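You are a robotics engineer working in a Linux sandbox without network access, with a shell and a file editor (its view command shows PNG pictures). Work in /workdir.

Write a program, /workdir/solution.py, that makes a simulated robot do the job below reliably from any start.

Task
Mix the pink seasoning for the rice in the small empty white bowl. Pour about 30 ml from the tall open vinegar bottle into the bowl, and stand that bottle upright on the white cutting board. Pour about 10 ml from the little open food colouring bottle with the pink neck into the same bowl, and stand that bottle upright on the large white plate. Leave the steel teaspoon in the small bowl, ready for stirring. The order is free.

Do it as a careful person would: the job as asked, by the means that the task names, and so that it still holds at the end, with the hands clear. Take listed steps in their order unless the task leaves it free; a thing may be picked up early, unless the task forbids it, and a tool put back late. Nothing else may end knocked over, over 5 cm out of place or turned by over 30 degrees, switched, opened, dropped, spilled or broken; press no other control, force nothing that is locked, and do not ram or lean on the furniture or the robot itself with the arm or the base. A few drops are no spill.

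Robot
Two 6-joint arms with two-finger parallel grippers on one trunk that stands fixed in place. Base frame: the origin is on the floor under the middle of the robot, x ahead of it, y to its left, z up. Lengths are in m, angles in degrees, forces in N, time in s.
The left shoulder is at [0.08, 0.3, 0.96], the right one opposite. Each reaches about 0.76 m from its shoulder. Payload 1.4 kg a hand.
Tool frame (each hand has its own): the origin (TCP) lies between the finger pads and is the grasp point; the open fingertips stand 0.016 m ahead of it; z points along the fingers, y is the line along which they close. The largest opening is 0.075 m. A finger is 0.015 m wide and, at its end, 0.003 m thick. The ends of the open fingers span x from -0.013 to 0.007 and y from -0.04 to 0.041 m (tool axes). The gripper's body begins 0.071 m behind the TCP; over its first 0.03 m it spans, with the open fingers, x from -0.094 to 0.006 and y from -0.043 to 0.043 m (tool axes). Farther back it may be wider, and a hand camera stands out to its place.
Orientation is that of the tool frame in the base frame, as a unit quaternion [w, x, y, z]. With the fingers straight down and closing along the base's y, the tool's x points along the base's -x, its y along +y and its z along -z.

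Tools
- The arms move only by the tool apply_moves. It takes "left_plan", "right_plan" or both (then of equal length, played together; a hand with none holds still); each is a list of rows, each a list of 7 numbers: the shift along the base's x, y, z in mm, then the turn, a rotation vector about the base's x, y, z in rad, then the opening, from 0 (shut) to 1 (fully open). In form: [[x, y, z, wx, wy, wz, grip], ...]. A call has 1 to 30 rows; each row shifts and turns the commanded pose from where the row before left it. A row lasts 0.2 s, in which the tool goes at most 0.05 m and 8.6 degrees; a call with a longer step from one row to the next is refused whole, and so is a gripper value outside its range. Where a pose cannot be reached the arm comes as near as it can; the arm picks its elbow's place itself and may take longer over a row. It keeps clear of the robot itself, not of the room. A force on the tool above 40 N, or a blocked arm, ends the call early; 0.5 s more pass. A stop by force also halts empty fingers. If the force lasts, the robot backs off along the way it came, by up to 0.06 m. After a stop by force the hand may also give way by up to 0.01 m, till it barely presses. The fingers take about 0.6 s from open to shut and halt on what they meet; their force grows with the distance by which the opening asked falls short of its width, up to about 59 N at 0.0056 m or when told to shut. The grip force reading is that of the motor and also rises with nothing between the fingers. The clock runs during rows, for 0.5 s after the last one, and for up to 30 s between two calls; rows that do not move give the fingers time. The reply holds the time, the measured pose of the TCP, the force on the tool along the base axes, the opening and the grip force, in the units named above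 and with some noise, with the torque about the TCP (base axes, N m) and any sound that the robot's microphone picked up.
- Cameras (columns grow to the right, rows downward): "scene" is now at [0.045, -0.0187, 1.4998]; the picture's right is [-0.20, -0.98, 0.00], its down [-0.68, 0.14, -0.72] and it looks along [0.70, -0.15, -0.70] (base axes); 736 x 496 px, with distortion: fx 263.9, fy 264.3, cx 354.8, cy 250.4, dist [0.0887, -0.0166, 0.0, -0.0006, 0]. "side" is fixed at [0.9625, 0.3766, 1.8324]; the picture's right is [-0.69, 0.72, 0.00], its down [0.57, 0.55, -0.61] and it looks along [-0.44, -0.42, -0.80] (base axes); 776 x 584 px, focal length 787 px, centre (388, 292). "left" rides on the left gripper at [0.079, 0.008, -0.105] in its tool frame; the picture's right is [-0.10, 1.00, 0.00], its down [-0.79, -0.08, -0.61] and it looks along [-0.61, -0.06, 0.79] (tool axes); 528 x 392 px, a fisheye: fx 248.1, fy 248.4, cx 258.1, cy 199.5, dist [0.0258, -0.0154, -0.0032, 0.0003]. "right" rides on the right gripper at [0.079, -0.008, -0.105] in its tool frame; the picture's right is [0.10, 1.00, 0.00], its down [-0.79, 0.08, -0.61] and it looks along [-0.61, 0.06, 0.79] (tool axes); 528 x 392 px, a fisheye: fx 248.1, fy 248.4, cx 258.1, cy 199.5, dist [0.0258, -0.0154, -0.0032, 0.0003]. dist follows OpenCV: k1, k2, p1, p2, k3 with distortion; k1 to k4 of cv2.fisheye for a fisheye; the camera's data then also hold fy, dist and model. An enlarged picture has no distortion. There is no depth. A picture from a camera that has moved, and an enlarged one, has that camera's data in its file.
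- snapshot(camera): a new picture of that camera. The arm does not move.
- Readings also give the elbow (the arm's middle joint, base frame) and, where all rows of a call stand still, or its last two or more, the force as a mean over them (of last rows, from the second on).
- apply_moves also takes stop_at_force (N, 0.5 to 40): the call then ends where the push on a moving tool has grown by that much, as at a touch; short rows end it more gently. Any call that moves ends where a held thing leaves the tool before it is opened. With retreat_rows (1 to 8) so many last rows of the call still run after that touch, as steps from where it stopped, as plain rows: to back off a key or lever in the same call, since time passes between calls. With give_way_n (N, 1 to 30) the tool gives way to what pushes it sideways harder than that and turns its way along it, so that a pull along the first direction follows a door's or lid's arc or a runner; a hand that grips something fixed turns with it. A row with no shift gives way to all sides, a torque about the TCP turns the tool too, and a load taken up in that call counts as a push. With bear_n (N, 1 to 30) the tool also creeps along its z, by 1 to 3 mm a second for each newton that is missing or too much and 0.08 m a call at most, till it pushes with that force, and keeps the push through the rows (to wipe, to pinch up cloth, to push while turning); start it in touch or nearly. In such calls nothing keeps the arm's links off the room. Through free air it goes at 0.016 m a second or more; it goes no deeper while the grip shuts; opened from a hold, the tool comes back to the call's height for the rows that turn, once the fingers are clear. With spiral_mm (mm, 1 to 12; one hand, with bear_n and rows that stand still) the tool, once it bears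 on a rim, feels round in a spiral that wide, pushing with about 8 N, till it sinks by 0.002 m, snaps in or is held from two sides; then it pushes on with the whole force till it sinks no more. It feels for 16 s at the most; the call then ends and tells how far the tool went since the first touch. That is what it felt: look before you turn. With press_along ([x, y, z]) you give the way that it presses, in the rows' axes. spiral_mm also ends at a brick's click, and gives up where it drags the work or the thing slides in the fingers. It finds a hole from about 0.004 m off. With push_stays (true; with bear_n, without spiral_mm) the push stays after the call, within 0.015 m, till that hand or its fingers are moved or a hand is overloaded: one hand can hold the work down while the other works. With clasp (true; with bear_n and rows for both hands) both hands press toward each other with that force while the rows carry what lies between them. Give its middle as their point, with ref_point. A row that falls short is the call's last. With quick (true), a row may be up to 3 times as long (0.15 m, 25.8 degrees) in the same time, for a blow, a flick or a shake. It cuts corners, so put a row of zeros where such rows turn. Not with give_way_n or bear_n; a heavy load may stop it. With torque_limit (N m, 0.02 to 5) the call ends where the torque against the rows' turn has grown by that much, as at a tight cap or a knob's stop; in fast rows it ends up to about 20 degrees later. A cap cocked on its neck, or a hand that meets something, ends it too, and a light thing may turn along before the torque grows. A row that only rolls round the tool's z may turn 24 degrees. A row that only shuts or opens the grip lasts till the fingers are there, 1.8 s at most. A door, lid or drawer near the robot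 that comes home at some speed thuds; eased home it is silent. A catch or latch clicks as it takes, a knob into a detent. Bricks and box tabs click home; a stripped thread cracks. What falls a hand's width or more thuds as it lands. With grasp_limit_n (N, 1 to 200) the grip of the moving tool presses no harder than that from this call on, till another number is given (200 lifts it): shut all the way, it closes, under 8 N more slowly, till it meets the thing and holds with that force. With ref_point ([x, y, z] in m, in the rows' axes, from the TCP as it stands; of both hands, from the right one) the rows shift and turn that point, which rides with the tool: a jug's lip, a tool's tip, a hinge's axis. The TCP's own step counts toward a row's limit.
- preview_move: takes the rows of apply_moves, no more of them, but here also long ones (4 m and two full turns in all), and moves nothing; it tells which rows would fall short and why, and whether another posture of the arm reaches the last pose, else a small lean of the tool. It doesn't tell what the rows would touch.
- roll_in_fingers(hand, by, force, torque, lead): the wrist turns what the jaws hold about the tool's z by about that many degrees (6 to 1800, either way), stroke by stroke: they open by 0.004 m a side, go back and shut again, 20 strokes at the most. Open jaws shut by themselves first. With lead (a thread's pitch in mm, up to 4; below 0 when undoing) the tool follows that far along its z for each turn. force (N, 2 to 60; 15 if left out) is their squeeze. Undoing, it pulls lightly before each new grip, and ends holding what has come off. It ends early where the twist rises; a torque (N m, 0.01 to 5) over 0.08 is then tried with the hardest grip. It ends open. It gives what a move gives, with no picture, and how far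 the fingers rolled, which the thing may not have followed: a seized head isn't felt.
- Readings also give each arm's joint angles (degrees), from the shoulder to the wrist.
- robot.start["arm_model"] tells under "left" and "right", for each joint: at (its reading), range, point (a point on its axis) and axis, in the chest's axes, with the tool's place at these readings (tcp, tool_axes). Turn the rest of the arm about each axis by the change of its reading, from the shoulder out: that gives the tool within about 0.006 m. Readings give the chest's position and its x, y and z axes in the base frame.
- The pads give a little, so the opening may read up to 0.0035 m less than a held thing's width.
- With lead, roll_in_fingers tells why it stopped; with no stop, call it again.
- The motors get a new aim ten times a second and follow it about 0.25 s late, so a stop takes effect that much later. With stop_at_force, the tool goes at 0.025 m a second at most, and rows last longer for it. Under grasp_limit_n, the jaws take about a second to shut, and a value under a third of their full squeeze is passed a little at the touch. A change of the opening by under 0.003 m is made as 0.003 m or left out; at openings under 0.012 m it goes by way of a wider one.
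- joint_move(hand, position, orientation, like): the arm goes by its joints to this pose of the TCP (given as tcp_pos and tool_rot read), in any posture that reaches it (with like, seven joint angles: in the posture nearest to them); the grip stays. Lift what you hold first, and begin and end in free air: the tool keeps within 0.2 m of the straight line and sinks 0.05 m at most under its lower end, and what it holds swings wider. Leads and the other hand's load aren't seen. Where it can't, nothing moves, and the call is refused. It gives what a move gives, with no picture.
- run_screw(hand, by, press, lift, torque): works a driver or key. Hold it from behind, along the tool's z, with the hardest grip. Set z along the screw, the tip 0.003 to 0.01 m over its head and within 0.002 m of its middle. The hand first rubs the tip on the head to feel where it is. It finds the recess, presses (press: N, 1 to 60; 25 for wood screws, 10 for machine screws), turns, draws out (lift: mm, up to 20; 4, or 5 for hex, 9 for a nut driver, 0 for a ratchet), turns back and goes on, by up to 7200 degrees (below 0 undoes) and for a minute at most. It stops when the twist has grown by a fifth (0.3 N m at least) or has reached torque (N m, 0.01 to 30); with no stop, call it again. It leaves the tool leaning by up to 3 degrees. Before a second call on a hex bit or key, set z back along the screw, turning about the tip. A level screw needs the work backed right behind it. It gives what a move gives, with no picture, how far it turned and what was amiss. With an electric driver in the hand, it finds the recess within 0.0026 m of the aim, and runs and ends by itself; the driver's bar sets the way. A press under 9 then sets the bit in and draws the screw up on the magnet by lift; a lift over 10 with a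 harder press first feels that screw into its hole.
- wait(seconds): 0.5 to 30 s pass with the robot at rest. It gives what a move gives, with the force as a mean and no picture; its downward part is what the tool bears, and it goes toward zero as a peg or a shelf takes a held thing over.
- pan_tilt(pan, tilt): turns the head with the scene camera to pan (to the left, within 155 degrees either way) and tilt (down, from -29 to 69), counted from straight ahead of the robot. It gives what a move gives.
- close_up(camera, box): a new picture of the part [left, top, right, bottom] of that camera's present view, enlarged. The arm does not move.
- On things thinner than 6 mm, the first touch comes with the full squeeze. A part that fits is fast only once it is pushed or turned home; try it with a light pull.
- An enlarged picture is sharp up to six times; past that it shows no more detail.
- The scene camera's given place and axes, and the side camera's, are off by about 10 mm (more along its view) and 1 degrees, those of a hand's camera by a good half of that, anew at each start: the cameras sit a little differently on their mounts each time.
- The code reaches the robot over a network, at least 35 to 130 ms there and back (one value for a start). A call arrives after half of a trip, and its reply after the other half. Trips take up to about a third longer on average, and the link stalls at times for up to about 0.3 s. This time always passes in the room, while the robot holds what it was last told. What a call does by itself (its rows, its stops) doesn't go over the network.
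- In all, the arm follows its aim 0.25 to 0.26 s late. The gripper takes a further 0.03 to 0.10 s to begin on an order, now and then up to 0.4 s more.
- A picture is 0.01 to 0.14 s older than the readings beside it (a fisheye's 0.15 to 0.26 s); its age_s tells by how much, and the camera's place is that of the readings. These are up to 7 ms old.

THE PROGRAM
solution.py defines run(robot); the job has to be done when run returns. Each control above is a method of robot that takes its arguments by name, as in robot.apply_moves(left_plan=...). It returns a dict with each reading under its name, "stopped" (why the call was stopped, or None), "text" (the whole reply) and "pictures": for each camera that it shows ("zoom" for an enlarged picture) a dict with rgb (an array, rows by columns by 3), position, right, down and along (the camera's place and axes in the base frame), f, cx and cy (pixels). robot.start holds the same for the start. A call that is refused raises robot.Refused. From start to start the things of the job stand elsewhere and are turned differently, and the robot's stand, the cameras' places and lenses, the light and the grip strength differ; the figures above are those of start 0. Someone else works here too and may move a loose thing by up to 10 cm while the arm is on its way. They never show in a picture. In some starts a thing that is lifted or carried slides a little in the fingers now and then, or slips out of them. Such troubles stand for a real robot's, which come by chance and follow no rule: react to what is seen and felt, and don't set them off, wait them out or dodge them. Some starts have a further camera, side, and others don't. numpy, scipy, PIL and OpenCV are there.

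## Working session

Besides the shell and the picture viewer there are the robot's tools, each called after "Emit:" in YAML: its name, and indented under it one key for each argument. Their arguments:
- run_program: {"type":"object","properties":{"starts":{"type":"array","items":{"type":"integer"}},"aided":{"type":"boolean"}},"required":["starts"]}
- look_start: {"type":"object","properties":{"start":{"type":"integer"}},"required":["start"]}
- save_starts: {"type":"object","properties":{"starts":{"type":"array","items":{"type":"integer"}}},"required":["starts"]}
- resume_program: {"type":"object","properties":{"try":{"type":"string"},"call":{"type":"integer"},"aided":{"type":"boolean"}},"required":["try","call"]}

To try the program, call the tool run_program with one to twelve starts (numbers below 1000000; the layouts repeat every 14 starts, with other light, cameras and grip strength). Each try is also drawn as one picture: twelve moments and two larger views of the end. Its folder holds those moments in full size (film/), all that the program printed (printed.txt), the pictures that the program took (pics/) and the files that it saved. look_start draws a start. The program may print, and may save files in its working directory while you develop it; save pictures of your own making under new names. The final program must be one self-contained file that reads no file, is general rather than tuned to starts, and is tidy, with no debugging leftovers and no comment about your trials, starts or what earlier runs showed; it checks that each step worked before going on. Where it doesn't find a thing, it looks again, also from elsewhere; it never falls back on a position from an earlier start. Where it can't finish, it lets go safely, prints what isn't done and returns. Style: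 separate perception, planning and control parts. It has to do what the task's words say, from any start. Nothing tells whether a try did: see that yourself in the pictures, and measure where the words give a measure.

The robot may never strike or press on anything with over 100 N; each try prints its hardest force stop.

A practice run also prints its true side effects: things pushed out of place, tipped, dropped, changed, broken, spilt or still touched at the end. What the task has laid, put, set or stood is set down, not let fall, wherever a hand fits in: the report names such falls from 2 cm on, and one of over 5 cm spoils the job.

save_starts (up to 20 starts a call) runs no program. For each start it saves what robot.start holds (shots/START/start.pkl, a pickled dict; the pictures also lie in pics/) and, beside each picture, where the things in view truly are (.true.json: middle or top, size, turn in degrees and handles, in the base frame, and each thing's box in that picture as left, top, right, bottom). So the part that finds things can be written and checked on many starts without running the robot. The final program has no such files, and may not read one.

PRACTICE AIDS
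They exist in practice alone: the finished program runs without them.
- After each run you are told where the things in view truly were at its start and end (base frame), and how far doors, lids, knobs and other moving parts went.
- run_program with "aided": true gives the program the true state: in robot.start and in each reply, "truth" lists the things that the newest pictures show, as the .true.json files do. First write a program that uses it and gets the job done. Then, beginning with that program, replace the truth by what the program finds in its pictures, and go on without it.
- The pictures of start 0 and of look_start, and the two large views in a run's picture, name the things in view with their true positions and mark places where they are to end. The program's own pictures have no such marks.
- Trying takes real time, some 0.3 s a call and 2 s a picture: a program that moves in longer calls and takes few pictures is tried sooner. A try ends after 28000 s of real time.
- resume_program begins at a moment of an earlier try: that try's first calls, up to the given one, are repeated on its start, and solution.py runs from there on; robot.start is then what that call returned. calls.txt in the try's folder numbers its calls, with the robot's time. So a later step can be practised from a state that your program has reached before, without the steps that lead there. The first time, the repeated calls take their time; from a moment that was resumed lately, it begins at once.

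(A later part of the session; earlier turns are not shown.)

```bash
cd /workdir/dev; ls; wc -l parts/*; cat build.py; cat dbg.py
```

```text
__pycache__
a1.py
a10.py
a11.py
a12.py
a13.py
a14.py
a2.py
a3.pkl
a3.py
a4.py
a5.py
a6.py
a7.py
a8.py
a9.py
b1.py
b10.py
b11.py
b2.py
b3.py
b4.py
b5.py
b6.py
b7.py
b8.py
b9.py
build.py
c1.py
c10.py
c11.py
c12.py
c2.py
c3.py
c4.py
c5.py
c6.py
c7.py
c8.py
c9.py
cal.py
cases.pkl
coll.py
dbg.py
ds.py
dsl.py
dump.py
e1.py
e2.py
e3.py
e30.py
e31.py
e32.py
e33.py
e34.py
e4.py
ed.py
ex.py
fake.py
geo.py
k0.py
k1.py
k2.py
k3.py
k4.py
lib.py
mont.py
mounts.pkl
obs.pkl
p1.py
p2.py
p3.py
parts
parts_019
parts_024
q1.py
q10.py
q11.py
q12.py
q13.py
q14.py
q15.py
q16.py
q17.py
q2.py
q3.py
q4.py
q5.py
q6.py
q7.py
q7b.py
q8.py
q9.py
r0.pkl
r0.txt
r1.pkl
r1.py
r1.txt
r2.py
r3.py
r4.py
r5.py
r6.py
r7.py
r8.py
r9.py
rl.py
s1.py
s2.py
s3.py
s4.py
s5.py
s6.py
s7.py
show.py
sol.py
sol_014.py
spoonset.pkl
stiff.py
summ.py
surv.pkl
t1.py
t2.py
t3.py
tips.pkl
v1.py
v2.py
view_old.py
   87 parts/00_head.py
  139 parts/10_geometry.py
  646 parts/20_perception.py
  396 parts/30_planning.py
  187 parts/40_control.py
  384 parts/50_job.py
 1839 total
import glob,sys
def source(extra=()):
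    s=''.join(open(f).read() for f in sorted(glob.glob('/workdir/dev/parts/*.py')))
    return s.rstrip()+'\n'+''.join('\n'+open('/workdir/dev/'+e).read() for e in extra)
def load():
    s=source()
    if open('/workdir/dev/sol.py').read()!=s: open('/workdir/dev/sol.py','w').write(s)
    import importlib,sol; return importlib.reload(sol)
if __name__=='__main__': open('/workdir/solution.py','w').write(source(sys.argv[1:]))
# ---- debugging layer ----
import pickle, io, sys as _sys, traceback
NAMES={'vinegar':'rice vinegar bottle','colouring':'food colouring bottle','bowl':'small rice bowl','spoon':'teaspoon'}
_LOG=[]; _TXT=[]; _T={}; _J=[]
def say(*a): _TXT.append('%.0f '%_J[0].link.readings['time']+' '.join(str(x) for x in a) if _J else str(a))
def _tru(n):
    t=_T.get(NAMES.get(n)); return t and (t['centre'],t['tilt'])
_call=Link.call
def call(s,name,**a):
    r=_call(s,name,**a)
    for t in r.get('truth',[]): _T[t['name']+('_top' if 'top' in t else '')]=t
    if 'out of reach' in r.get('text',''): say('REACH',r['text'].split('out of reach')[1][:130].replace(chr(10),' '))
    if r.get('stopped'): say('STOPPED',r['stopped'])
    if r.get('pictures') and name in('snapshot','close_up'):
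        f=_sys._getframe(1); st=[]
        while f and len(st)<6: st.append(f.f_code.co_name); f=f.f_back
        p=dict(list(r['pictures'].values())[0]); p['rgb']=cv2.imencode('.png',np.asarray(p['rgb']))[1]
        _LOG.append(dict(name=name,stack=st,args=a,state={k:v for k,v in s.readings.items() if k not in('pictures','text','arm_model','truth')},T=dict(_T),pic=p,n=_N[0]))
    _N[0]+=1
    return r
_N=[0]; Link.call=call
def _wrap(owner,name,show):
    f=getattr(owner,name) if owner else globals()[name]
    def g(*a,**k):
        r=f(*a,**k)
        try:
            o=show(r,*a,**k)
            if o is not None: say(f'[{_N[0]} p{len(_LOG)-1}]',name,o)
        except Exception as e: say('dbg',name,repr(e))
        return r
    g.__name__=name
    if owner: setattr(owner,name,g)
    else: globals()[name]=g
def _d(a,b):
    m,w=step_between(np.eye(4),inv(a)@b); return f'{(m*1000).round(0)} {np.degrees(w).round(1)}'
def _fb(r,view,bottle,expected,held):
    _LOG[-1].update(mount=view.pose,expected=expected,held=held,B=bottle.name,res=r); g=shift(z=bottle.stripes[1])
    return f'{bottle.name[:3]} {held} {r[0]:.2f} {_d(expected@g,r[1]@g)} {_tru(bottle.name)}'
_wrap(None,'find_bottle',_fb)
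def _fs(r,view,area,hidden,turns=None):
    _LOG[-1].update(pose=view.pose,res=r); return f'{r[0]:.2f} {place(r[1]@shift(.07)).round(3)} {heading(r[1][:3,0]):.0f} {_tru("spoon")}'
_wrap(None,'find_spoon',_fs)
def _pv(r,view,bowl): _LOG[-1].update(bowl=bowl,res=r); return f'{r}'
_wrap(None,'pool_volume',_pv)
_wrap(None,'refit_outline',lambda r,v,n,p,free=False:f'{n} {r[0]:.2f} {_d(p,r[1])}')
_wrap(Planner,'spoon_lookouts',lambda r,p,l,c:f'{[place(x@l.hold).round(3) for x in r]}')
_wrap(None,'pool_covered',lambda r,*a:f'{r:.2f}')
_wrap(None,'camera_mount',lambda r,v,w,n:r is not None and _d(n,r))
_wrap(None,'plan_errand',lambda r,*a,**k:f'{r.hand} {r.cost:.2f} {r.pours} {place(inv(r.load.hold)).round(3)}')
_wrap(Scene,'update',lambda r,s,v,names,*a:f'unseen {r} '+' '.join(f'{n[:3]}{place(s.things[n])[:2].round(3)}' for n in names if n in s.things))
_wrap(Scene,'agree',lambda r,s,h,n,p:f'{h} {(place(s.offsets[h])*1000).round(0)} rise {_J[0].arms[h].rise*1000:.0f} skew {_d(np.eye(4),_J[0].arms[h].skew)}')
_wrap(Arm,'lower_to_touch',lambda r,a,g:f'{r} {((place(a.pose())-place(g))*1000).round(0)}')
_wrap(Planner,'pour',lambda r,*a:f'{r[0]:.2f} toward {r[1].toward} twist {r[1].twist} above {r[1].above} aside {r[1].aside}' if _sys._getframe(2).f_code.co_name=='dose' else None)
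_wrap(Planner,'take_spoon',lambda r,p:f'{p.hand} {r[0]:.2f} {r[1] and (place(inv(r[1].hold)).round(3),r[1].opening)}')
_wrap(Job,'check_hold',lambda r,*a:f'{r} secure {a[1].load.secure} {place(inv(a[1].load.hold)).round(3)} {tilt(a[1].load.hold)-90:.1f}' if r or not a[1].load.secure else None)
for _n in('pick','put','take_spoon','lay_spoon'): _wrap(Job,_n,lambda r,j,*a,**k:f"w {[round(x.width(),4) for x in j.arms.values()]}")
_PUL=[]
def _trim(r,a):
    _PUL.append(tilt(a.pose()@a.load.hold)); return f"tilt aim {tilt(a.aim@a.load.hold):.2f} read {_PUL[-1]:.2f} err {((place(a.pose())-place(a.aim))*1000).round(0)} F {a.link.readings[a.hand+'_force']}"
_wrap(Arm,'trim',_trim)
_DOS={}
def _adv(r,d,h,g):
    _DOS.setdefault(d.bottle.name[:3],[]).append(f'{_PUL[-1]:.1f}:{d.poured:.1f}' if abs(d.poured)>.6 else '.')
    return f'{d.poured:.1f} next {d.angles[h]:.2f}'
_wrap(Dosing,'advance',_adv)
_res=Arm.go_on_from_here
def resume(a):
    say('RESUME','aim-pose',_d(a.aim,a.pose()),'aimq',joints_for(a.hand,a.aim)[0].round(0),a.link.readings[a.hand+'_joint angles'],'w',a.width(),a.weight,place(a.pose()).round(3)); _res(a)
Arm.go_on_from_here=resume
_print=print
def print(*a):
    say('PRINT',*a)
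    if not a[0].startswith('Done'): _print(*a)
def run(robot):
    np.set_printoptions(precision=4,suppress=True)
    for t in robot.start.get('truth',[]): _T[t['name']+('_top' if 'top' in t else '')]=t
    j=Job(robot); _J.append(j)
    try: j.run()
    except Exception: say(traceback.format_exc()); raise
    finally:
        for k,v in _DOS.items(): _print(k,*v,f'= {[d.poured for n,d in j.dosings.items() if n[:3]==k][0]:.1f}')
        open('dbg.txt','w').write('\n'.join(_TXT)+'\n'); pickle.dump(_LOG,open('log.pkl','wb'))
```

```bash
cd /workdir/dev; cat parts/00_head.py parts/10_geometry.py; cat parts/40_control.py
```

```text
"""Mix the pink rice seasoning: dose two bottles into the bowl, put them away, add the spoon.

Parts: the things, geometry, perception, planning, control and the job itself.
Lengths are in m, angles in degrees, volumes in ml. Poses are 4x4 matrices, and most functions
take whole stacks of them.
"""
from dataclasses import dataclass, replace
from typing import Callable

import cv2
import numpy as np
from numpy.linalg import inv, norm
from scipy.ndimage import gaussian_filter1d, map_coordinates
from scipy.spatial.transform import Rotation


class Setback(Exception):
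    """A step did not work; the job looks again and repeats it."""


class GiveUp(Exception):
    """The job cannot be finished."""


# ======================================================================================
# The things
# ======================================================================================

COUNTER = 0.900
BOARD_SIZE, BOARD_TOP = np.array([0.264, 0.380]), 0.011
PLATE_RADIUS, PLATE_RIM, PLATE_FLAT, PLATE_TOP = 0.100, 0.019, 0.058, 0.006
BOWL_RADIUS, BOWL_RIM, BOWL_FLOOR = 0.0583, 0.059, 0.008
BOWL_INSIDE = np.array([(0.0, 0.0074), (0.016, 0.0075), (0.024, 0.0092), (0.0293, 0.0118), (0.034, 0.0146),
                        (0.0375, 0.0173), (0.040, 0.0197), (0.0431, 0.0236), (0.0453, 0.0277),
                        (0.0486, 0.0345), (0.0520, 0.0470)])  # radius and height
BOWL_BENDS = ((0.0539, 0.0385, (0.28, 0.5)), (0.0422, 0.016, (0.56, 1.3)))  # outside: radius, height, slopes
DARK_FROM = 0.0015  # the pool looks fully dark only where it is deeper than this
SPOON_LENGTH = 0.140


@dataclass(frozen=True)
class Bottle:
    name: str
    radius: float
    height: float
    mouth: float          # radius of the lip
    ring: tuple           # radius and height of the coloured neck ring
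    stripes: tuple        # heights of the label's two stripes
    absorbs: int          # the colour channel in which ring and stripes are dark
    weight: float         # N
    squeeze: float        # N
    grips: tuple          # TCP beyond the axis, TCP above the foot, pitch of the tool, cost
    dose: float
    per_degree: float     # ml that each further degree brings above the lip
    drains: float         # the part of that which runs out in one short pour
    goal: str


COLOURING = Bottle(
    "colouring", radius=0.0153, height=0.086, mouth=0.009, ring=(0.0105, 0.0672), stripes=(0.0168, 0.0417),
    absorbs=1, weight=0.8, squeeze=40, dose=10.0, per_degree=1.5, drains=0.9, goal="plate",
    grips=((-0.003, 0.046, 33, 0), (-0.003, 0.044, 38, 0), (-0.004, 0.051, 29, 0.3), (-0.004, 0.057, 30, 1)))
VINEGAR = Bottle(
    "vinegar", radius=0.029, height=0.198, mouth=0.013, ring=(0.0142, 0.1815), stripes=(0.0326, 0.100),
    absorbs=2, weight=4.5, squeeze=200, dose=30.0, per_degree=22, drains=0.31, goal="board",
    grips=((0.005, 0.094, 16, 0), (0.005, 0.089, 23, 0), (0.005, 0.105, 8, 0.8)))

BOTTLES = {bottle.name: bottle for bottle in (COLOURING, VINEGAR)}
CAPS = {"pink cap": COLOURING, "yellow cap": VINEGAR}

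# What a thing takes up, as upright rings in its own frame: x, height, ring radius, thickness.
BULK = {
    "vinegar": [(0, z, 0, t) for z, t in ((0.015, 0.032), (0.04, 0.031), (0.065, 0.031),
                                          (0.09, 0.031), (0.115, 0.030), (0.14, 0.024),
                                          (0.165, 0.018), (0.186, 0.018))],
    "colouring": [(0, z, 0, t) for z, t in ((0.009, 0.018), (0.03, 0.018), (0.05, 0.017),
                                            (0.068, 0.013), (0.079, 0.011))],
    "bowl": [(0, z, r, 0.005) for r, z in ((0.056, 0.057), (0.054, 0.047), (0.051, 0.036),
                                           (0.047, 0.025), (0.040, 0.015), (0.030, 0.007))],
    "plate": [(0, 0.015, 0.096, 0.005), (0, 0.010, 0.084, 0.006), (0, 0.005, 0.071, 0.006)],
    "spoon": [(0.012, 0.002, 0, 0.012), (0.031, 0.002, 0, 0.013)]
             + [(x, 0.007, 0, 0.007) for x in (0.055, 0.075, 0.095, 0.115, 0.133)],
    "yellow cap": [(0, 0.008, 0.008, 0.010)],
    "pink cap": [(0, 0.008, 0.004, 0.010)],
}


# ======================================================================================
# Geometry
# ======================================================================================

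X, Y, Z = range(3)
HANDS = ("left", "right")
SHOULDER = {"left": np.array([0.06, 0.3, 0.96]), "right": np.array([0.06, -0.3, 0.96])}
UPPER_ARM, FOREARM, WRIST, FLANGE = 0.264, (0.245, 0.060), 0.074, (0.044, 0.0, 0.1663)
JOINT_MIN = np.array([-140, -88, 2, -88, -88, -118])
JOINT_MAX = np.array([140, 118, 175, 88, 88, 118])
OPENING = 0.075


def shift(x=0.0, y=0.0, z=0.0):
    offset = np.stack(np.broadcast_arrays(x, y, z), -1)
    pose = np.tile(np.eye(4), offset.shape[:-1] + (1, 1))
    pose[..., :3, 3] = offset
    return pose


def turn(axis, degrees):
    angle = np.radians(degrees)
    i, j = (axis + 1) % 3, (axis + 2) % 3
    pose = np.tile(np.eye(4), np.shape(angle) + (1, 1))
    pose[..., i, i] = pose[..., j, j] = np.cos(angle)
    pose[..., j, i], pose[..., i, j] = np.sin(angle), -np.sin(angle)
    return pose


LEVEL_TOOL = turn(Y, 90)  # fingers along +x, camera below


def place(pose):
    return pose[..., :3, 3]


def carry(pose, points):
    """The points of a frame, in the frame that its pose is given in."""
    return points @ np.swapaxes(pose[..., :3, :3], -1, -2) + pose[..., None, :3, 3]


def heading(vector):
    return np.degrees(np.arctan2(vector[..., 1], vector[..., 0]))


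def tilt(pose):
    return np.degrees(np.arccos(np.clip(pose[..., 2, 2], -1, 1)))


def apart(a, b):
    """Distance of two poses over the counter."""
    return norm(place(a)[..., :2] - place(b)[..., :2], axis=-1)


def step_between(a, b):
    """Shift and rotation vector (rad) that lead from pose a to pose b."""
    return place(b) - place(a), Rotation.from_matrix(b[:3, :3] @ a[:3, :3].T).as_rotvec()


def stepped(pose, move, spin):
    result = shift(*move) @ pose
    result[:3, :3] = Rotation.from_rotvec(spin).as_matrix() @ pose[:3, :3]
    return result


def circle(radius, z, degrees):
    angle = np.radians(degrees)
    return np.stack(np.broadcast_arrays(radius * np.cos(angle), radius * np.sin(angle), z), -1)


def grid(*axes):
    """All combinations of the given values, one flat array for each axis."""
    return [values.ravel() for values in np.meshgrid(*axes, indexing="ij")]


def on_board(board, points, margin):
    local = carry(inv(board), points)
    return (np.abs(local[..., :2]) < BOARD_SIZE / 2 - margin).all(-1)


def links(hand, joints):
    """Poses of the forearm, the wrist and the tool."""
    q = np.moveaxis(joints, -1, 0)
    forearm = (shift(*SHOULDER[hand]) @ turn(Z, q[0]) @ shift(0.02) @ turn(Y, q[1])
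               @ shift(z=UPPER_ARM) @ turn(Y, q[2] - 90))
    wrist = forearm @ shift(FOREARM[0], 0, FOREARM[1]) @ turn(Y, q[3]) @ shift(WRIST)
    return forearm, wrist, wrist @ turn(Z, q[4]) @ turn(X, q[5]) @ LEVEL_TOOL @ shift(*FLANGE)


def joints_for(hand, tool):
    """Joint angles for a tool pose, or for the nearest within reach, and the room left (degrees, or 2 mm)."""
    wrist = place(tool @ inv(shift(*FLANGE))) - SHOULDER[hand]
    yaw = heading(wrist)
    local = turn(Z, -yaw) @ tool @ LEVEL_TOOL.T
    pitch = np.arctan2(-local[..., 2, 0], local[..., 0, 0])
    swing = np.arcsin(np.clip(local[..., 1, 0], -1, 1))
    roll = np.arctan2(-local[..., 1, 2], local[..., 1, 1])
    out = norm(wrist[..., :2], axis=-1) - 0.02 - WRIST * np.cos(pitch)
    up = wrist[..., 2] + WRIST * np.sin(pitch)
    forearm = np.hypot(*FOREARM)
    spare = UPPER_ARM + forearm - np.hypot(out, up)
    out, up = np.array([out, up]) * (1 + np.minimum(spare - 0.002, 0) / np.hypot(out, up))
    span = np.hypot(out, up)
    cosine = (span ** 2 + UPPER_ARM ** 2 - forearm ** 2) / (2 * span * UPPER_ARM)
    rise = np.arctan2(up, out) + np.arccos(np.clip(cosine, -1, 1))
    dip = (np.arctan2(FOREARM[1], FOREARM[0])
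           - np.arctan2(up - UPPER_ARM * np.sin(rise), out - UPPER_ARM * np.cos(rise)))
    joints = np.stack([yaw, *np.degrees([np.pi / 2 - rise, dip + rise, pitch - dip, swing, roll])], -1)
    room = np.minimum(joints - JOINT_MIN, JOINT_MAX - joints).min(-1)
    return joints, np.minimum(room, spare * 500)


def within_reach(hand, tools):
    """The nearest poses that the arm can take; they give up a little of their turn to keep their place."""
    for part in (0.25,) * 15 + (1,):
        joints = joints_for(hand, tools)[0]
        reached = links(hand, joints + part * (np.clip(joints, JOINT_MIN + 1, JOINT_MAX - 1) - joints))[2]
        tools = shift(*(place(tools) - place(reached)).T) @ reached
    return reached


def hand_balls(opening):
    """Balls (x, y, z, radius) in the tool frame that cover the gripper and its camera."""
    finger = ((0, 0.011, 0.005), (-0.003, 0, 0.007), (-0.002, -0.015, 0.008), (-0.018, -0.015, 0.008),
              (-0.004, -0.032, 0.011), (-0.033, -0.03, 0.008), (-0.006, -0.052, 0.015),
              (-0.03, -0.052, 0.013), (-0.055, -0.05, 0.011), (-0.082, -0.055, 0.009))
    return np.array([(x, side * (opening / 2 + 0.8 * r), z, r) for side in (1, -1) for x, z, r in finger]
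                    + [(x, y, -0.076, 0.015) for x in (-0.083, -0.057, -0.031, -0.005)
                       for y in (-0.032, 0, 0.032)]
                    + [(-0.044, 0, z, 0.034) for z in (-0.105, -0.14, -0.175)]
                    + [(x, 0, -0.12, 0.011) for x in (0, 0.02, 0.04, 0.06)]
                    + [(0.087, 0, -0.116, 0.021)])


FINGER_EDGE = np.array([(-0.005, 0, 0.016), (-0.049, 0, -0.031), (-0.093, 0, -0.051)])
WRIST_BALLS = np.array([(0, 0, 0.055, 0.042), (-0.04, 0, 0.01, 0.04), (-WRIST, 0, 0, 0.045)])
FOREARM_BALLS = np.array([(FOREARM[0] * t, 0, FOREARM[1] * t, 0.045) for t in (0, 0.2, 0.4, 0.6, 0.8)])


# ======================================================================================
# Control
# ======================================================================================

ROW_TIME, ROW_SHIFT, ROW_TURN, MOST_ROWS = 0.2, 0.047, np.radians(8.0), 30
JOINT_STIFFNESS = np.array([80, 80, 80, 12, 12, 12])  # N m / rad
BRISK, STEADY, GENTLE = (0.20, 36), (0.13, 24), (0.05, 10)  # m/s and degrees/s


class Link:
    """The robot's controls, and its latest readings."""

    def __init__(self, robot):
        self.robot, self.readings = robot, dict(robot.start)

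    def call(self, name, **arguments):
        try:
            reply = getattr(self.robot, name)(**arguments)
        except self.robot.Refused as refusal:
            raise Setback(f"{name} was refused: {refusal}") from refusal
        self.readings.update(reply)
        return reply

    def wait(self, seconds):
        self.call("wait", seconds=seconds)

    def snapshot(self, camera):
        return self.call("snapshot", camera=camera)["pictures"][camera]

    def close_up(self, camera, box):
        return self.call("close_up", camera=camera, box=box)["pictures"]["zoom"]


def paced(way, pace):
    """One pose for each row along way(t), t from 0 to 1, starting and ending softly."""
    t = np.linspace(0, 1, 61)
    poses = way(t)
    steps = [step_between(a, b) for a, b in zip(poses, poses[1:])]
    seconds = np.cumsum([0] + [max(norm(move) / pace[0], np.degrees(norm(spin)) / pace[1], 1e-6)
                               for move, spin in steps])
    ramp = min(0.6, seconds[-1])
    rows = int(np.ceil((seconds[-1] + ramp) / ROW_TIME))
    middle = (np.arange(rows) + 0.5) / rows * (seconds[-1] + ramp)
    done = np.cumsum(np.minimum(np.minimum(middle, middle[::-1]) / ramp, 1))
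    return way(np.interp(done / done[-1] * seconds[-1], seconds, t))


def straight(start, goal):
    move, spin = step_between(start, goal)
    return lambda t: np.array([stepped(start, move * part, spin * part) for part in t])


class Arm:
    """Moves one hand. It makes up for the sag of the soft joints and for a skewed wrist reading."""

    def __init__(self, link, hand):
        self.link, self.hand = link, hand
        self.skew, self.rise = np.eye(4), 0.0  # how the hand is truly turned and raised from its reading
        self.bias = np.zeros((2, 3))           # shift and turn that make up for friction
        self.aim = self.command = self.reading()
        self.grip = min(self.width() / OPENING, 1.0)
        self.load, self.weight = None, 0.0

    def reading(self):
        w, x, y, z = self.link.readings[f"{self.hand}_tool_rot"]
        pose = shift(*self.link.readings[f"{self.hand}_tcp_pos"])
        pose[:3, :3] = Rotation.from_quat([x, y, z, w]).as_matrix()
        return pose

    def pose(self):
        return shift(z=self.rise) @ self.reading() @ self.skew

    def width(self):
        return self.link.readings[f"{self.hand}_width"]

    def holds(self):
        """Tells whether the load is still between the fingers, and forgets it if not."""
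        if self.load and self.width() < (0.0008 if self.load.name == "spoon" else 0.7 * self.load.width):
            self.load, self.weight = None, 0.0
        return self.load is not None

    def learn(self, point, height, up=None):
        """Takes in the true height of a point, and which way is truly up; both in the tool frame."""
        before = self.pose()
        if up is not None:
            self.skew = self.skew @ stepped(np.eye(4), np.zeros(3), np.cross(up, before[2, :3]))
        self.rise += height - place(self.pose() @ shift(*point))[2]
        self.aim = self.aim @ inv(before) @ self.pose()

    def as_read(self, poses):
        """What the readings tell when the hand is truly at these poses."""
        return shift(z=-self.rise) @ poses @ inv(self.skew)

    def commands(self, poses, weights):
        """What to ask of the arm so that it comes to these poses under the load's weight."""
        poses = np.array([stepped(pose, *self.bias) for pose in self.as_read(poses)])
        joints = joints_for(self.hand, poses)[0]
        moved = links(self.hand, joints[:, None] + 0.01 * np.eye(7, 6))[2]
        levers = (moved[:, :6, 2, 3] - moved[:, 6:, 2, 3]) / np.radians(0.01)
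        sag = np.degrees(levers * weights[:, None] / JOINT_STIFFNESS)
        return within_reach(self.hand, links(self.hand, joints + sag)[2])

    def send(self, poses, weight, **options):
        """Plays the poses, one a row, while the weight borne changes to the one given. Tells what stopped it."""
        rows = []
        for command in self.commands(poses, np.linspace(self.weight, weight, len(poses) + 1)[1:]):
            move, spin = step_between(self.command, command)
            parts = int(max(norm(move) / ROW_SHIFT, norm(spin) / ROW_TURN)) + 1
            rows += [[*(move * 1000 / parts).tolist(), *(spin / parts).tolist(), self.grip]] * parts
            self.command = command
        self.aim, self.weight = poses[-1], weight
        for first in range(0, len(rows), MOST_ROWS):
            plan = {f"{self.hand}_plan": rows[first:first + MOST_ROWS]}
            stopped = self.link.call("apply_moves", **plan, **options)["stopped"]
            if stopped:
                self.command = self.reading()
                return stopped
        return None

    def follow(self, poses, weight=None, **options):
        """Goes through the poses, and breaks off the step if the hand does not arrive."""
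        stopped = self.send(poses, self.weight if weight is None else weight, **options)
        if stopped:
            self.recover()
            raise Setback(f"the {self.hand} arm has {stopped}")
        move, spin = step_between(self.aim, self.pose())
        if norm(move) > 0.04 or norm(spin) > np.radians(12):
            self.go_on_from_here()
            raise Setback(f"the {self.hand} arm did not reach its aim")

    def recover(self):
        """After a stop it is unknown how much of a load the arm bears, until it has lifted it clear."""
        self.bias = np.zeros((2, 3))
        if self.holds() and self.weight:
            self.send(paced(straight(self.pose(), shift(z=0.015) @ self.pose()), GENTLE), self.weight)
        self.go_on_from_here()

    def go_on_from_here(self):
        self.aim, self.bias = self.pose(), np.zeros((2, 3))
        self.command = self.commands(self.aim[None], np.array([self.weight]))[0]

    def move(self, goal, pace=STEADY, **options):
        self.follow(paced(straight(self.aim, goal), pace), **options)

    def travel(self, corners, pace):
        def way(t):
            joints = [np.interp(t, np.linspace(0, 1, len(corners)), column) for column in corners.T]
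            return links(self.hand, np.stack(joints, -1))[2]
        self.follow(paced(way, pace))

    def settle(self):
        """Takes out what friction leaves between the hand and its aim. For free air only."""
        for _ in range(2):
            move, spin = step_between(self.aim, self.pose())
            if norm(move) < 0.003 and norm(spin) < np.radians(1):
                return
            self.bias -= 0.85 * np.array([move, spin])
            self.follow(np.array([self.aim] * 2))

    def trim(self):
        """Makes up in the moves to come for how far friction has left the hand beside its aim."""
        move = place(self.pose()) - place(self.aim)
        if norm(move) > 0.003:
            self.bias[0] -= 0.85 * move

    def set_fingers(self, width, **options):
        self.grip = float(np.clip(width / OPENING, 0, 1))
        self.follow(np.array([self.aim] * 2), **options)

    def bear(self, weight):
        self.follow(np.array([self.aim] * 4), weight=weight)

    def unload(self):
        """After a touch: stops pressing, and lets the ground bear what is held."""
        pressed = self.pose()[2, 3] - self.aim[2, 3]
        self.move(shift(z=pressed - 0.004) @ self.aim, (0.015, 10), weight=0.0)

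    def lower_to_touch(self, goal):
        """Sinks to the goal and on, until something holds the hand up. Tells whether it did."""
        self.move(shift(z=-0.004) @ goal, GENTLE)
        for _ in range(8):
            if self.pose()[2, 3] - self.aim[2, 3] > 0.011:
                return True
            self.follow(np.array([shift(z=-0.002) @ self.aim, shift(z=-0.004) @ self.aim]))
        return False
```

```bash
cd /workdir/dev; cat parts/50_job.py
```

```text
# ======================================================================================
# The job
# ======================================================================================

MOST_TRIES, MOST_POURS = 12, 30


class Job:
    def __init__(self, robot):
        self.link = Link(robot)
        self.arms = {hand: Arm(self.link, hand) for hand in HANDS}
        self.cameras = {}
        self.scene = Scene(self.link)
        self.dosings = {name: Dosing(bottle) for name, bottle in BOTTLES.items()}
        self.finished = set()

    def run(self):
        try:
            self.persist(self.get_ready)
            for bottle in (COLOURING, VINEGAR):
                self.persist(self.serve, bottle)
            self.persist(self.add_spoon)
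        except GiveUp as reason:
            print(f"Giving up: {reason}")
            self.let_go_of_everything()
        self.report()

    def persist(self, step, *arguments):
        """Repeats a step until it finds its work done."""
        for _ in range(MOST_TRIES):
            try:
                if step(*arguments):
                    return
            except Setback as setback:
                print(f"Trying again: {setback}")
        raise GiveUp(f"{step.__name__} did not work")

    def report(self):
        for name, bottle in BOTTLES.items():
            dosing = self.dosings[name]
            print(f"{'Done' if dosing.near_enough else 'NOT done'}: {dosing.poured:.1f} of {bottle.dose:.0f} ml {name} poured")
            print(f"{'Done' if name in self.finished else 'NOT done'}: {name} bottle on the {bottle.goal}")
        print(f"{'Done' if 'spoon' in self.finished else 'NOT done'}: spoon in the bowl")

    # ---- getting about and looking ----

    def planner(self, arm):
        return Planner(arm.hand, arm.as_read, self.scene.for_hand(arm.hand), place(self.scene.wide.pose))

    def holder(self):
        return next((arm for arm in self.arms.values() if arm.load), None)

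    def other(self, arm):
        return next(other for other in self.arms.values() if other is not arm)

    def go(self, arm, goal):
        corners = self.planner(arm).route(arm.aim, goal, max(arm.width(), 0.01), arm.load)
        arm.travel(corners, STEADY if arm.load else BRISK)

    def park(self):
        for arm in self.arms.values():
            if norm(place(arm.aim) - place(park_pose(arm.hand))) > 0.05:
                self.go(arm, park_pose(arm.hand))

    def get_ready(self):
        """Takes the hands out of the view, and calibrates their cameras on the fingertips."""
        for hand, arm in self.arms.items():
            arm.move(shift(z=max(COUNTER + 0.115 - arm.aim[2, 3], 0)) @ arm.aim, BRISK)
            arm.travel(joints_for(hand, np.array([arm.aim, park_pose(hand)]))[0], BRISK)
        for hand, arm in self.arms.items():
            camera = self.cameras[hand] = HandCamera(self.link, arm)
            for aside in (0, 15, -15):
                arm.move(park_pose(hand) @ turn(X, aside))
                views, widths = [], []
                for width in (OPENING, 0.03):
                    arm.set_fingers(width)
                    self.link.wait(0.5)
                    views.append(camera.look_at_fingertips())
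                    widths.append(arm.width())
                if camera.calibrate(views, widths):
                    break
        self.scene.turn_head(*HEAD_POSES[0])
        return True

    def survey(self, *needed):
        """Parks the arms and finds the things anew; the needed ones from elsewhere too, if it must."""
        self.park()
        held = self.holder().load.name if self.holder() else None
        names = [name for name in CLEAR if name != held]
        needed = [name for name in names if name in ("board", "plate", "bowl", *needed)]
        unseen = self.scene.update(self.scene.overview(), names)
        missing = [name for name in needed if name in unseen]
        if missing:
            for head in (*HEAD_POSES[1:], HEAD_POSES[0]):
                self.scene.turn_head(*head)
                missing = missing and self.scene.update(self.scene.overview(), missing)
        if missing and not held and "board" in self.scene.things:
            missing = self.search_by_hand(missing)
        if missing:
            raise Setback(f"not found: {', '.join(missing)}")

    def search_by_hand(self, missing):
        for hand, arm in self.arms.items():
            for lookout in self.planner(arm).lookouts():
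                if missing:
                    self.go(arm, lookout)
                    view = self.cameras[hand].room_view()[0]
                    view.pose = inv(self.scene.offset(hand)) @ view.pose
                    missing = self.scene.update(view, missing, area_round(lookout, 0.13))
            self.park()
        return missing

    # ---- bottles ----

    def serve(self, bottle):
        """Takes a bottle through one grip: pours its dose if that is still due, and stands it down."""
        self.survey(*BOTTLES)
        dosing, arm = self.dosings[bottle.name], self.holder()
        if arm and arm.load.name != bottle.name:
            self.put(arm)
            return False
        self.scene.bowl_in_full_view()
        dosing.note(self.measure_pool(dosing))
        pours = not dosing.near_enough
        if not (arm or pours) and self.scene.support(self.scene.things[bottle.name])[0] == bottle.goal:
            self.finished.add(bottle.name)
            return True
        if not arm:
            planners = {hand: self.planner(arm) for hand, arm in self.arms.items()}
            errand = plan_errand(planners, bottle, pours)
            if not np.isfinite(errand.cost):
                return self.clear_away(VINEGAR if bottle is COLOURING else COLOURING, planners)
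            arm = self.pick(errand)
            if pours and not errand.pours:
                self.put(arm, taker=self.other(arm))
                return False
        if pours:
            self.dose(arm, bottle, dosing)
        self.put(arm, taker=None if dosing.near_enough else arm)
        return False

    def clear_away(self, bottle, planners):
        """Stands a bottle that is in the way on its goal."""
        errand = plan_errand(planners, bottle, to_pour=False)
        if not np.isfinite(errand.cost) or self.scene.support(self.scene.things[bottle.name])[0] == bottle.goal:
            raise Setback("no grip can be reached")
        self.put(self.pick(errand))
        return False

    def pick(self, errand):
        """Comes in on a bottle, correcting the aim by the hand's camera, and lifts it."""
        arm, load, stand = self.arms[errand.hand], errand.load, errand.stand
        bottle, camera = BOTTLES[load.name], self.cameras[errand.hand]
        arm.set_fingers(load.opening, grasp_limit_n=200)
        self.go(arm, load.tool_for(stand_off(stand, STATIONS[0])))
        try:
            for distance in STATIONS:
                arm.move(load.tool_for(stand_off(stand, distance)), STEADY if distance else GENTLE)
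                arm.settle()
                stand = self.sight(arm, bottle, stand, first=distance == STATIONS[0])
            arm.move(load.tool_for(stand), GENTLE)
            load.hold = centred(inv(arm.pose()) @ stand, bottle)
            arm.set_fingers(0, grasp_limit_n=bottle.squeeze)
            self.link.wait(0.5)
            if abs(arm.width() - load.width) > 0.006:
                raise Setback(f"the fingers have missed the {bottle.name} bottle")
            arm.load = load
            arm.bear(bottle.weight)
            arm.move(shift(z=HOVER) @ arm.aim, GENTLE)
            arm.settle()
            load.hold = camera.bottle(bottle, load.hold, held=True)
        except Setback:
            if arm.holds():
                arm.lower_to_touch(load.tool_for(stand))
                arm.unload()
            self.let_go(arm, load, stand)
            raise
        if not is_secure(load.hold, bottle):
            self.set_down(arm, stand)
            raise Setback(f"the {bottle.name} bottle has slid in the fingers")
        return arm

    def sight(self, arm, bottle, stand, first):
        """Where a standing bottle is for this hand. It also shows how the hand is truly turned."""
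        seen = self.cameras[arm.hand].bottle(bottle, inv(arm.pose()) @ stand, False, 0.045 if first else 0.02)
        if not first and apart(arm.pose() @ seen, stand) > 0.018:
            raise Setback(f"the {bottle.name} bottle has been moved")
        arm.learn(place(seen), stand[2, 3], seen[:3, 2])
        found = shift(*place(arm.pose() @ seen)) @ turn(Z, heading(stand[:3, 0]))
        self.scene.agree(arm.hand, bottle.name, found)
        return found

    def check_hold(self, arm):
        """Looks at how a bottle sits in the fingers. Tells whether it has slipped, and goes by the new hold."""
        load, bottle = arm.load, BOTTLES[arm.load.name]
        if not arm.holds():
            raise Setback(f"the {load.name} bottle has slipped out of the fingers")
        try:
            hold = self.cameras[arm.hand].bottle(bottle, load.hold, held=True)
        except Setback:
            load.secure = False
            return False
        slid, turned = slip_between(load.hold, hold)
        load.secure = is_secure(hold, bottle)
        if slid < 0.003 and turned < 1.2:
            return False
        load.hold = hold
        return True

    def dose(self, arm, bottle, dosing):
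        """Pours in short goes and measures the pool after each. Ends early if it needs a new grip."""
        load, planner, pour = arm.load, self.planner(arm), None
        for _ in range(MOST_POURS):
            if dosing.on_target or not load.secure:
                return
            if dosing.angles[arm.hand] > POUR_END + 5:
                raise GiveUp(f"no more {bottle.name} comes out")
            if pour and np.isfinite(planner.pour_cost(pour, load)):
                self.tip(arm, pour, dosing.angles[arm.hand])
                dosing.advance(arm.hand, dosing.note(self.measure_pool(dosing)))
            else:
                cost, pour = planner.pour(bottle, load)
                if not np.isfinite(cost):
                    return
                self.scene.check_unmoved("bowl")
                self.go(arm, load.tool_for(pour.pose(POUR_REST)))
                dosing.note(self.measure_pool(dosing))
                self.tip(arm, pour, POUR_READY)
                dosing.back_off(arm.hand, 3.5)
            if self.check_hold(arm):
                dosing.back_off(arm.hand, 0.7)

    @staticmethod
    def tip(arm, pour, angle):
        """Tips the bottle over the bowl to the angle for a moment, and back to rest."""
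        def sweep(start, end, pace):
            return paced(lambda t: arm.load.tool_for(pour.pose(start + (end - start) * t)), pace)

        try:
            arm.follow(np.concatenate([sweep(POUR_REST, angle - 5, (0.08, 14)), sweep(angle - 5, angle, (0.03, 5))]))
            arm.trim()
        finally:
            arm.follow(sweep(min(tilt(arm.aim @ arm.load.hold), angle), POUR_REST, (0.10, 20)))

    def measure_pool(self, dosing):
        """The bowl's content. After a change or a doubtful look, it lets the liquid settle and looks again."""
        known = (dosing.before or 0) + dosing.poured
        for look in range(4):
            volume = self.scene.pool()
            if volume is not None and (abs(volume - known) < 1 or look and volume > 0.7 * known - 6):
                return volume
            self.link.wait(1.5)
        raise Setback("the pool in the bowl is not in clear view")

    def put(self, arm, taker=None):
        """Stands the bottle on its goal, or on the counter for an arm to take it up again."""
        load, planner = arm.load, self.planner(arm)
        bottle = BOTTLES[load.name]
        for next_arm in (taker, None if taker else self.other(arm)):
            cost, stand = (planner.put_for(self.planner(next_arm), bottle, load) if next_arm
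                           else planner.put(bottle, load))
            if np.isfinite(cost):
                break
        else:
            raise Setback(f"no place for the {bottle.name} bottle can be reached")
        self.go(arm, load.tool_for(shift(z=HOVER) @ stand))
        arm.settle()
        if not next_arm:
            self.scene.check_unmoved(bottle.goal)
        if self.check_hold(arm):
            return self.put(arm, taker)
        self.set_down(arm, stand)

    def set_down(self, arm, stand):
        """Lowers the bottle until it stands, and lets go only if it is upright."""
        load = arm.load
        for _ in range(3):
            if not arm.lower_to_touch(load.tool_for(stand)):
                raise Setback(f"the {load.name} bottle meets no ground")
            arm.unload()
            self.check_hold(arm)
            if tilt(arm.pose() @ load.hold) < 6:
                break
            arm.move(load.tool_for(shift(z=0.01) @ stand), GENTLE, weight=BOTTLES[load.name].weight)
            arm.settle()
        self.scene.things[load.name] = inv(self.scene.offset(arm.hand)) @ stand
        self.let_go(arm, load, stand)

    @staticmethod
    def let_go(arm, load, stand):
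        """Opens the fingers and draws the hand back from a standing bottle."""
        arm.load = None
        arm.set_fingers(load.opening, grasp_limit_n=200)
        away = place(stand_off(stand, STATIONS[0])) - place(stand)
        still_to_go = 1 - min(apart(arm.aim, load.tool_for(stand)) / norm(away[:2]), 1)
        arm.move(shift(*away * still_to_go) @ arm.aim, weight=0.0)

    # ---- spoon ----

    def add_spoon(self):
        arm = self.holder()
        self.survey()
        if not (arm and arm.holds()):
            if self.scene.spoon_in_bowl():
                self.finished.add("spoon")
                return True
            self.survey("spoon")
            arm = self.take_spoon()
        self.lay_spoon(arm)
        return False

    def take_spoon(self):
        options = [(*self.planner(arm).take_spoon(), arm) for arm in self.arms.values()]
        cost, load, arm = min(options, key=lambda option: option[0])
        if not np.isfinite(cost):
            raise Setback("no grip on the spoon can be reached")
        planner = self.planner(arm)
        spoon, lookouts = planner.things["spoon"], planner.spoon_lookouts(load, self.cameras[arm.hand].wide)
        arm.set_fingers(load.opening, grasp_limit_n=200)
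        self.go(arm, spoon @ lookouts[0])
        try:
            for _ in range(2):  # the first touch tells the counter's height, which sharpens the second look
                spoon = self.sight_spoon(arm, spoon, lookouts)
                arm.move(shift(z=0.03) @ load.tool_for(spoon))
                arm.settle()
                if not arm.lower_to_touch(load.tool_for(spoon)):
                    raise Setback("the fingertips meet no counter")
                tips = place(shift(-0.003, np.array([-0.5, 0.5]) * arm.width(), 0.016))
                lowest = tips[carry(arm.pose(), tips)[:, 2].argmin()]
                if abs(carry(arm.pose(), lowest[None])[0, 2] - COUNTER) > 0.03:
                    raise Setback("the fingertips have met something else than the counter")
                arm.learn(lowest, COUNTER)
            arm.set_fingers(0)
            self.link.wait(0.5)
            load.hold, arm.load = inv(arm.pose()) @ spoon, load
        finally:
            arm.move(shift(z=SPOON_HOVER) @ load.tool_for(spoon), GENTLE)
        if not arm.holds():
            raise Setback("the fingers have missed the spoon")
        return arm

    def sight_spoon(self, arm, expected, lookouts):
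        for lookout in lookouts:
            arm.move(expected @ lookout)
            arm.settle()
            spoon = self.cameras[arm.hand].spoon(expected)
            if spoon is not None:
                self.scene.agree(arm.hand, "spoon", spoon)
                return spoon
        raise Setback("the spoon is not where it was")

    def lay_spoon(self, arm):
        load = arm.load
        cost, pose = self.planner(arm).lay(load)
        if not np.isfinite(cost):
            raise Setback("the bowl cannot be reached with the spoon")
        self.go(arm, shift(z=SPOON_HOVER) @ load.tool_for(pose))
        arm.settle()
        self.scene.check_unmoved("bowl")
        if not arm.holds():
            raise Setback("the spoon has slipped out of the fingers")
        arm.move(shift(z=0.02) @ load.tool_for(pose))
        arm.settle()
        arm.move(shift(z=-0.002) @ load.tool_for(pose), GENTLE)
        arm.load = None
        self.scene.things["spoon"] = inv(self.scene.offset(arm.hand)) @ pose
        arm.set_fingers(0.024)
        arm.move(shift(z=SPOON_HOVER) @ arm.aim, GENTLE)

    # ---- when the job cannot be finished ----

    def let_go_of_everything(self):
        for _ in range(3):
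            try:
                arm = self.holder()
                if arm and arm.holds():
                    (self.lay_spoon if arm.load.name == "spoon" else self.put)(arm)
                return self.park()
            except Setback as setback:
                print(f"While letting go: {setback}")


def run(robot):
    Job(robot).run()
```

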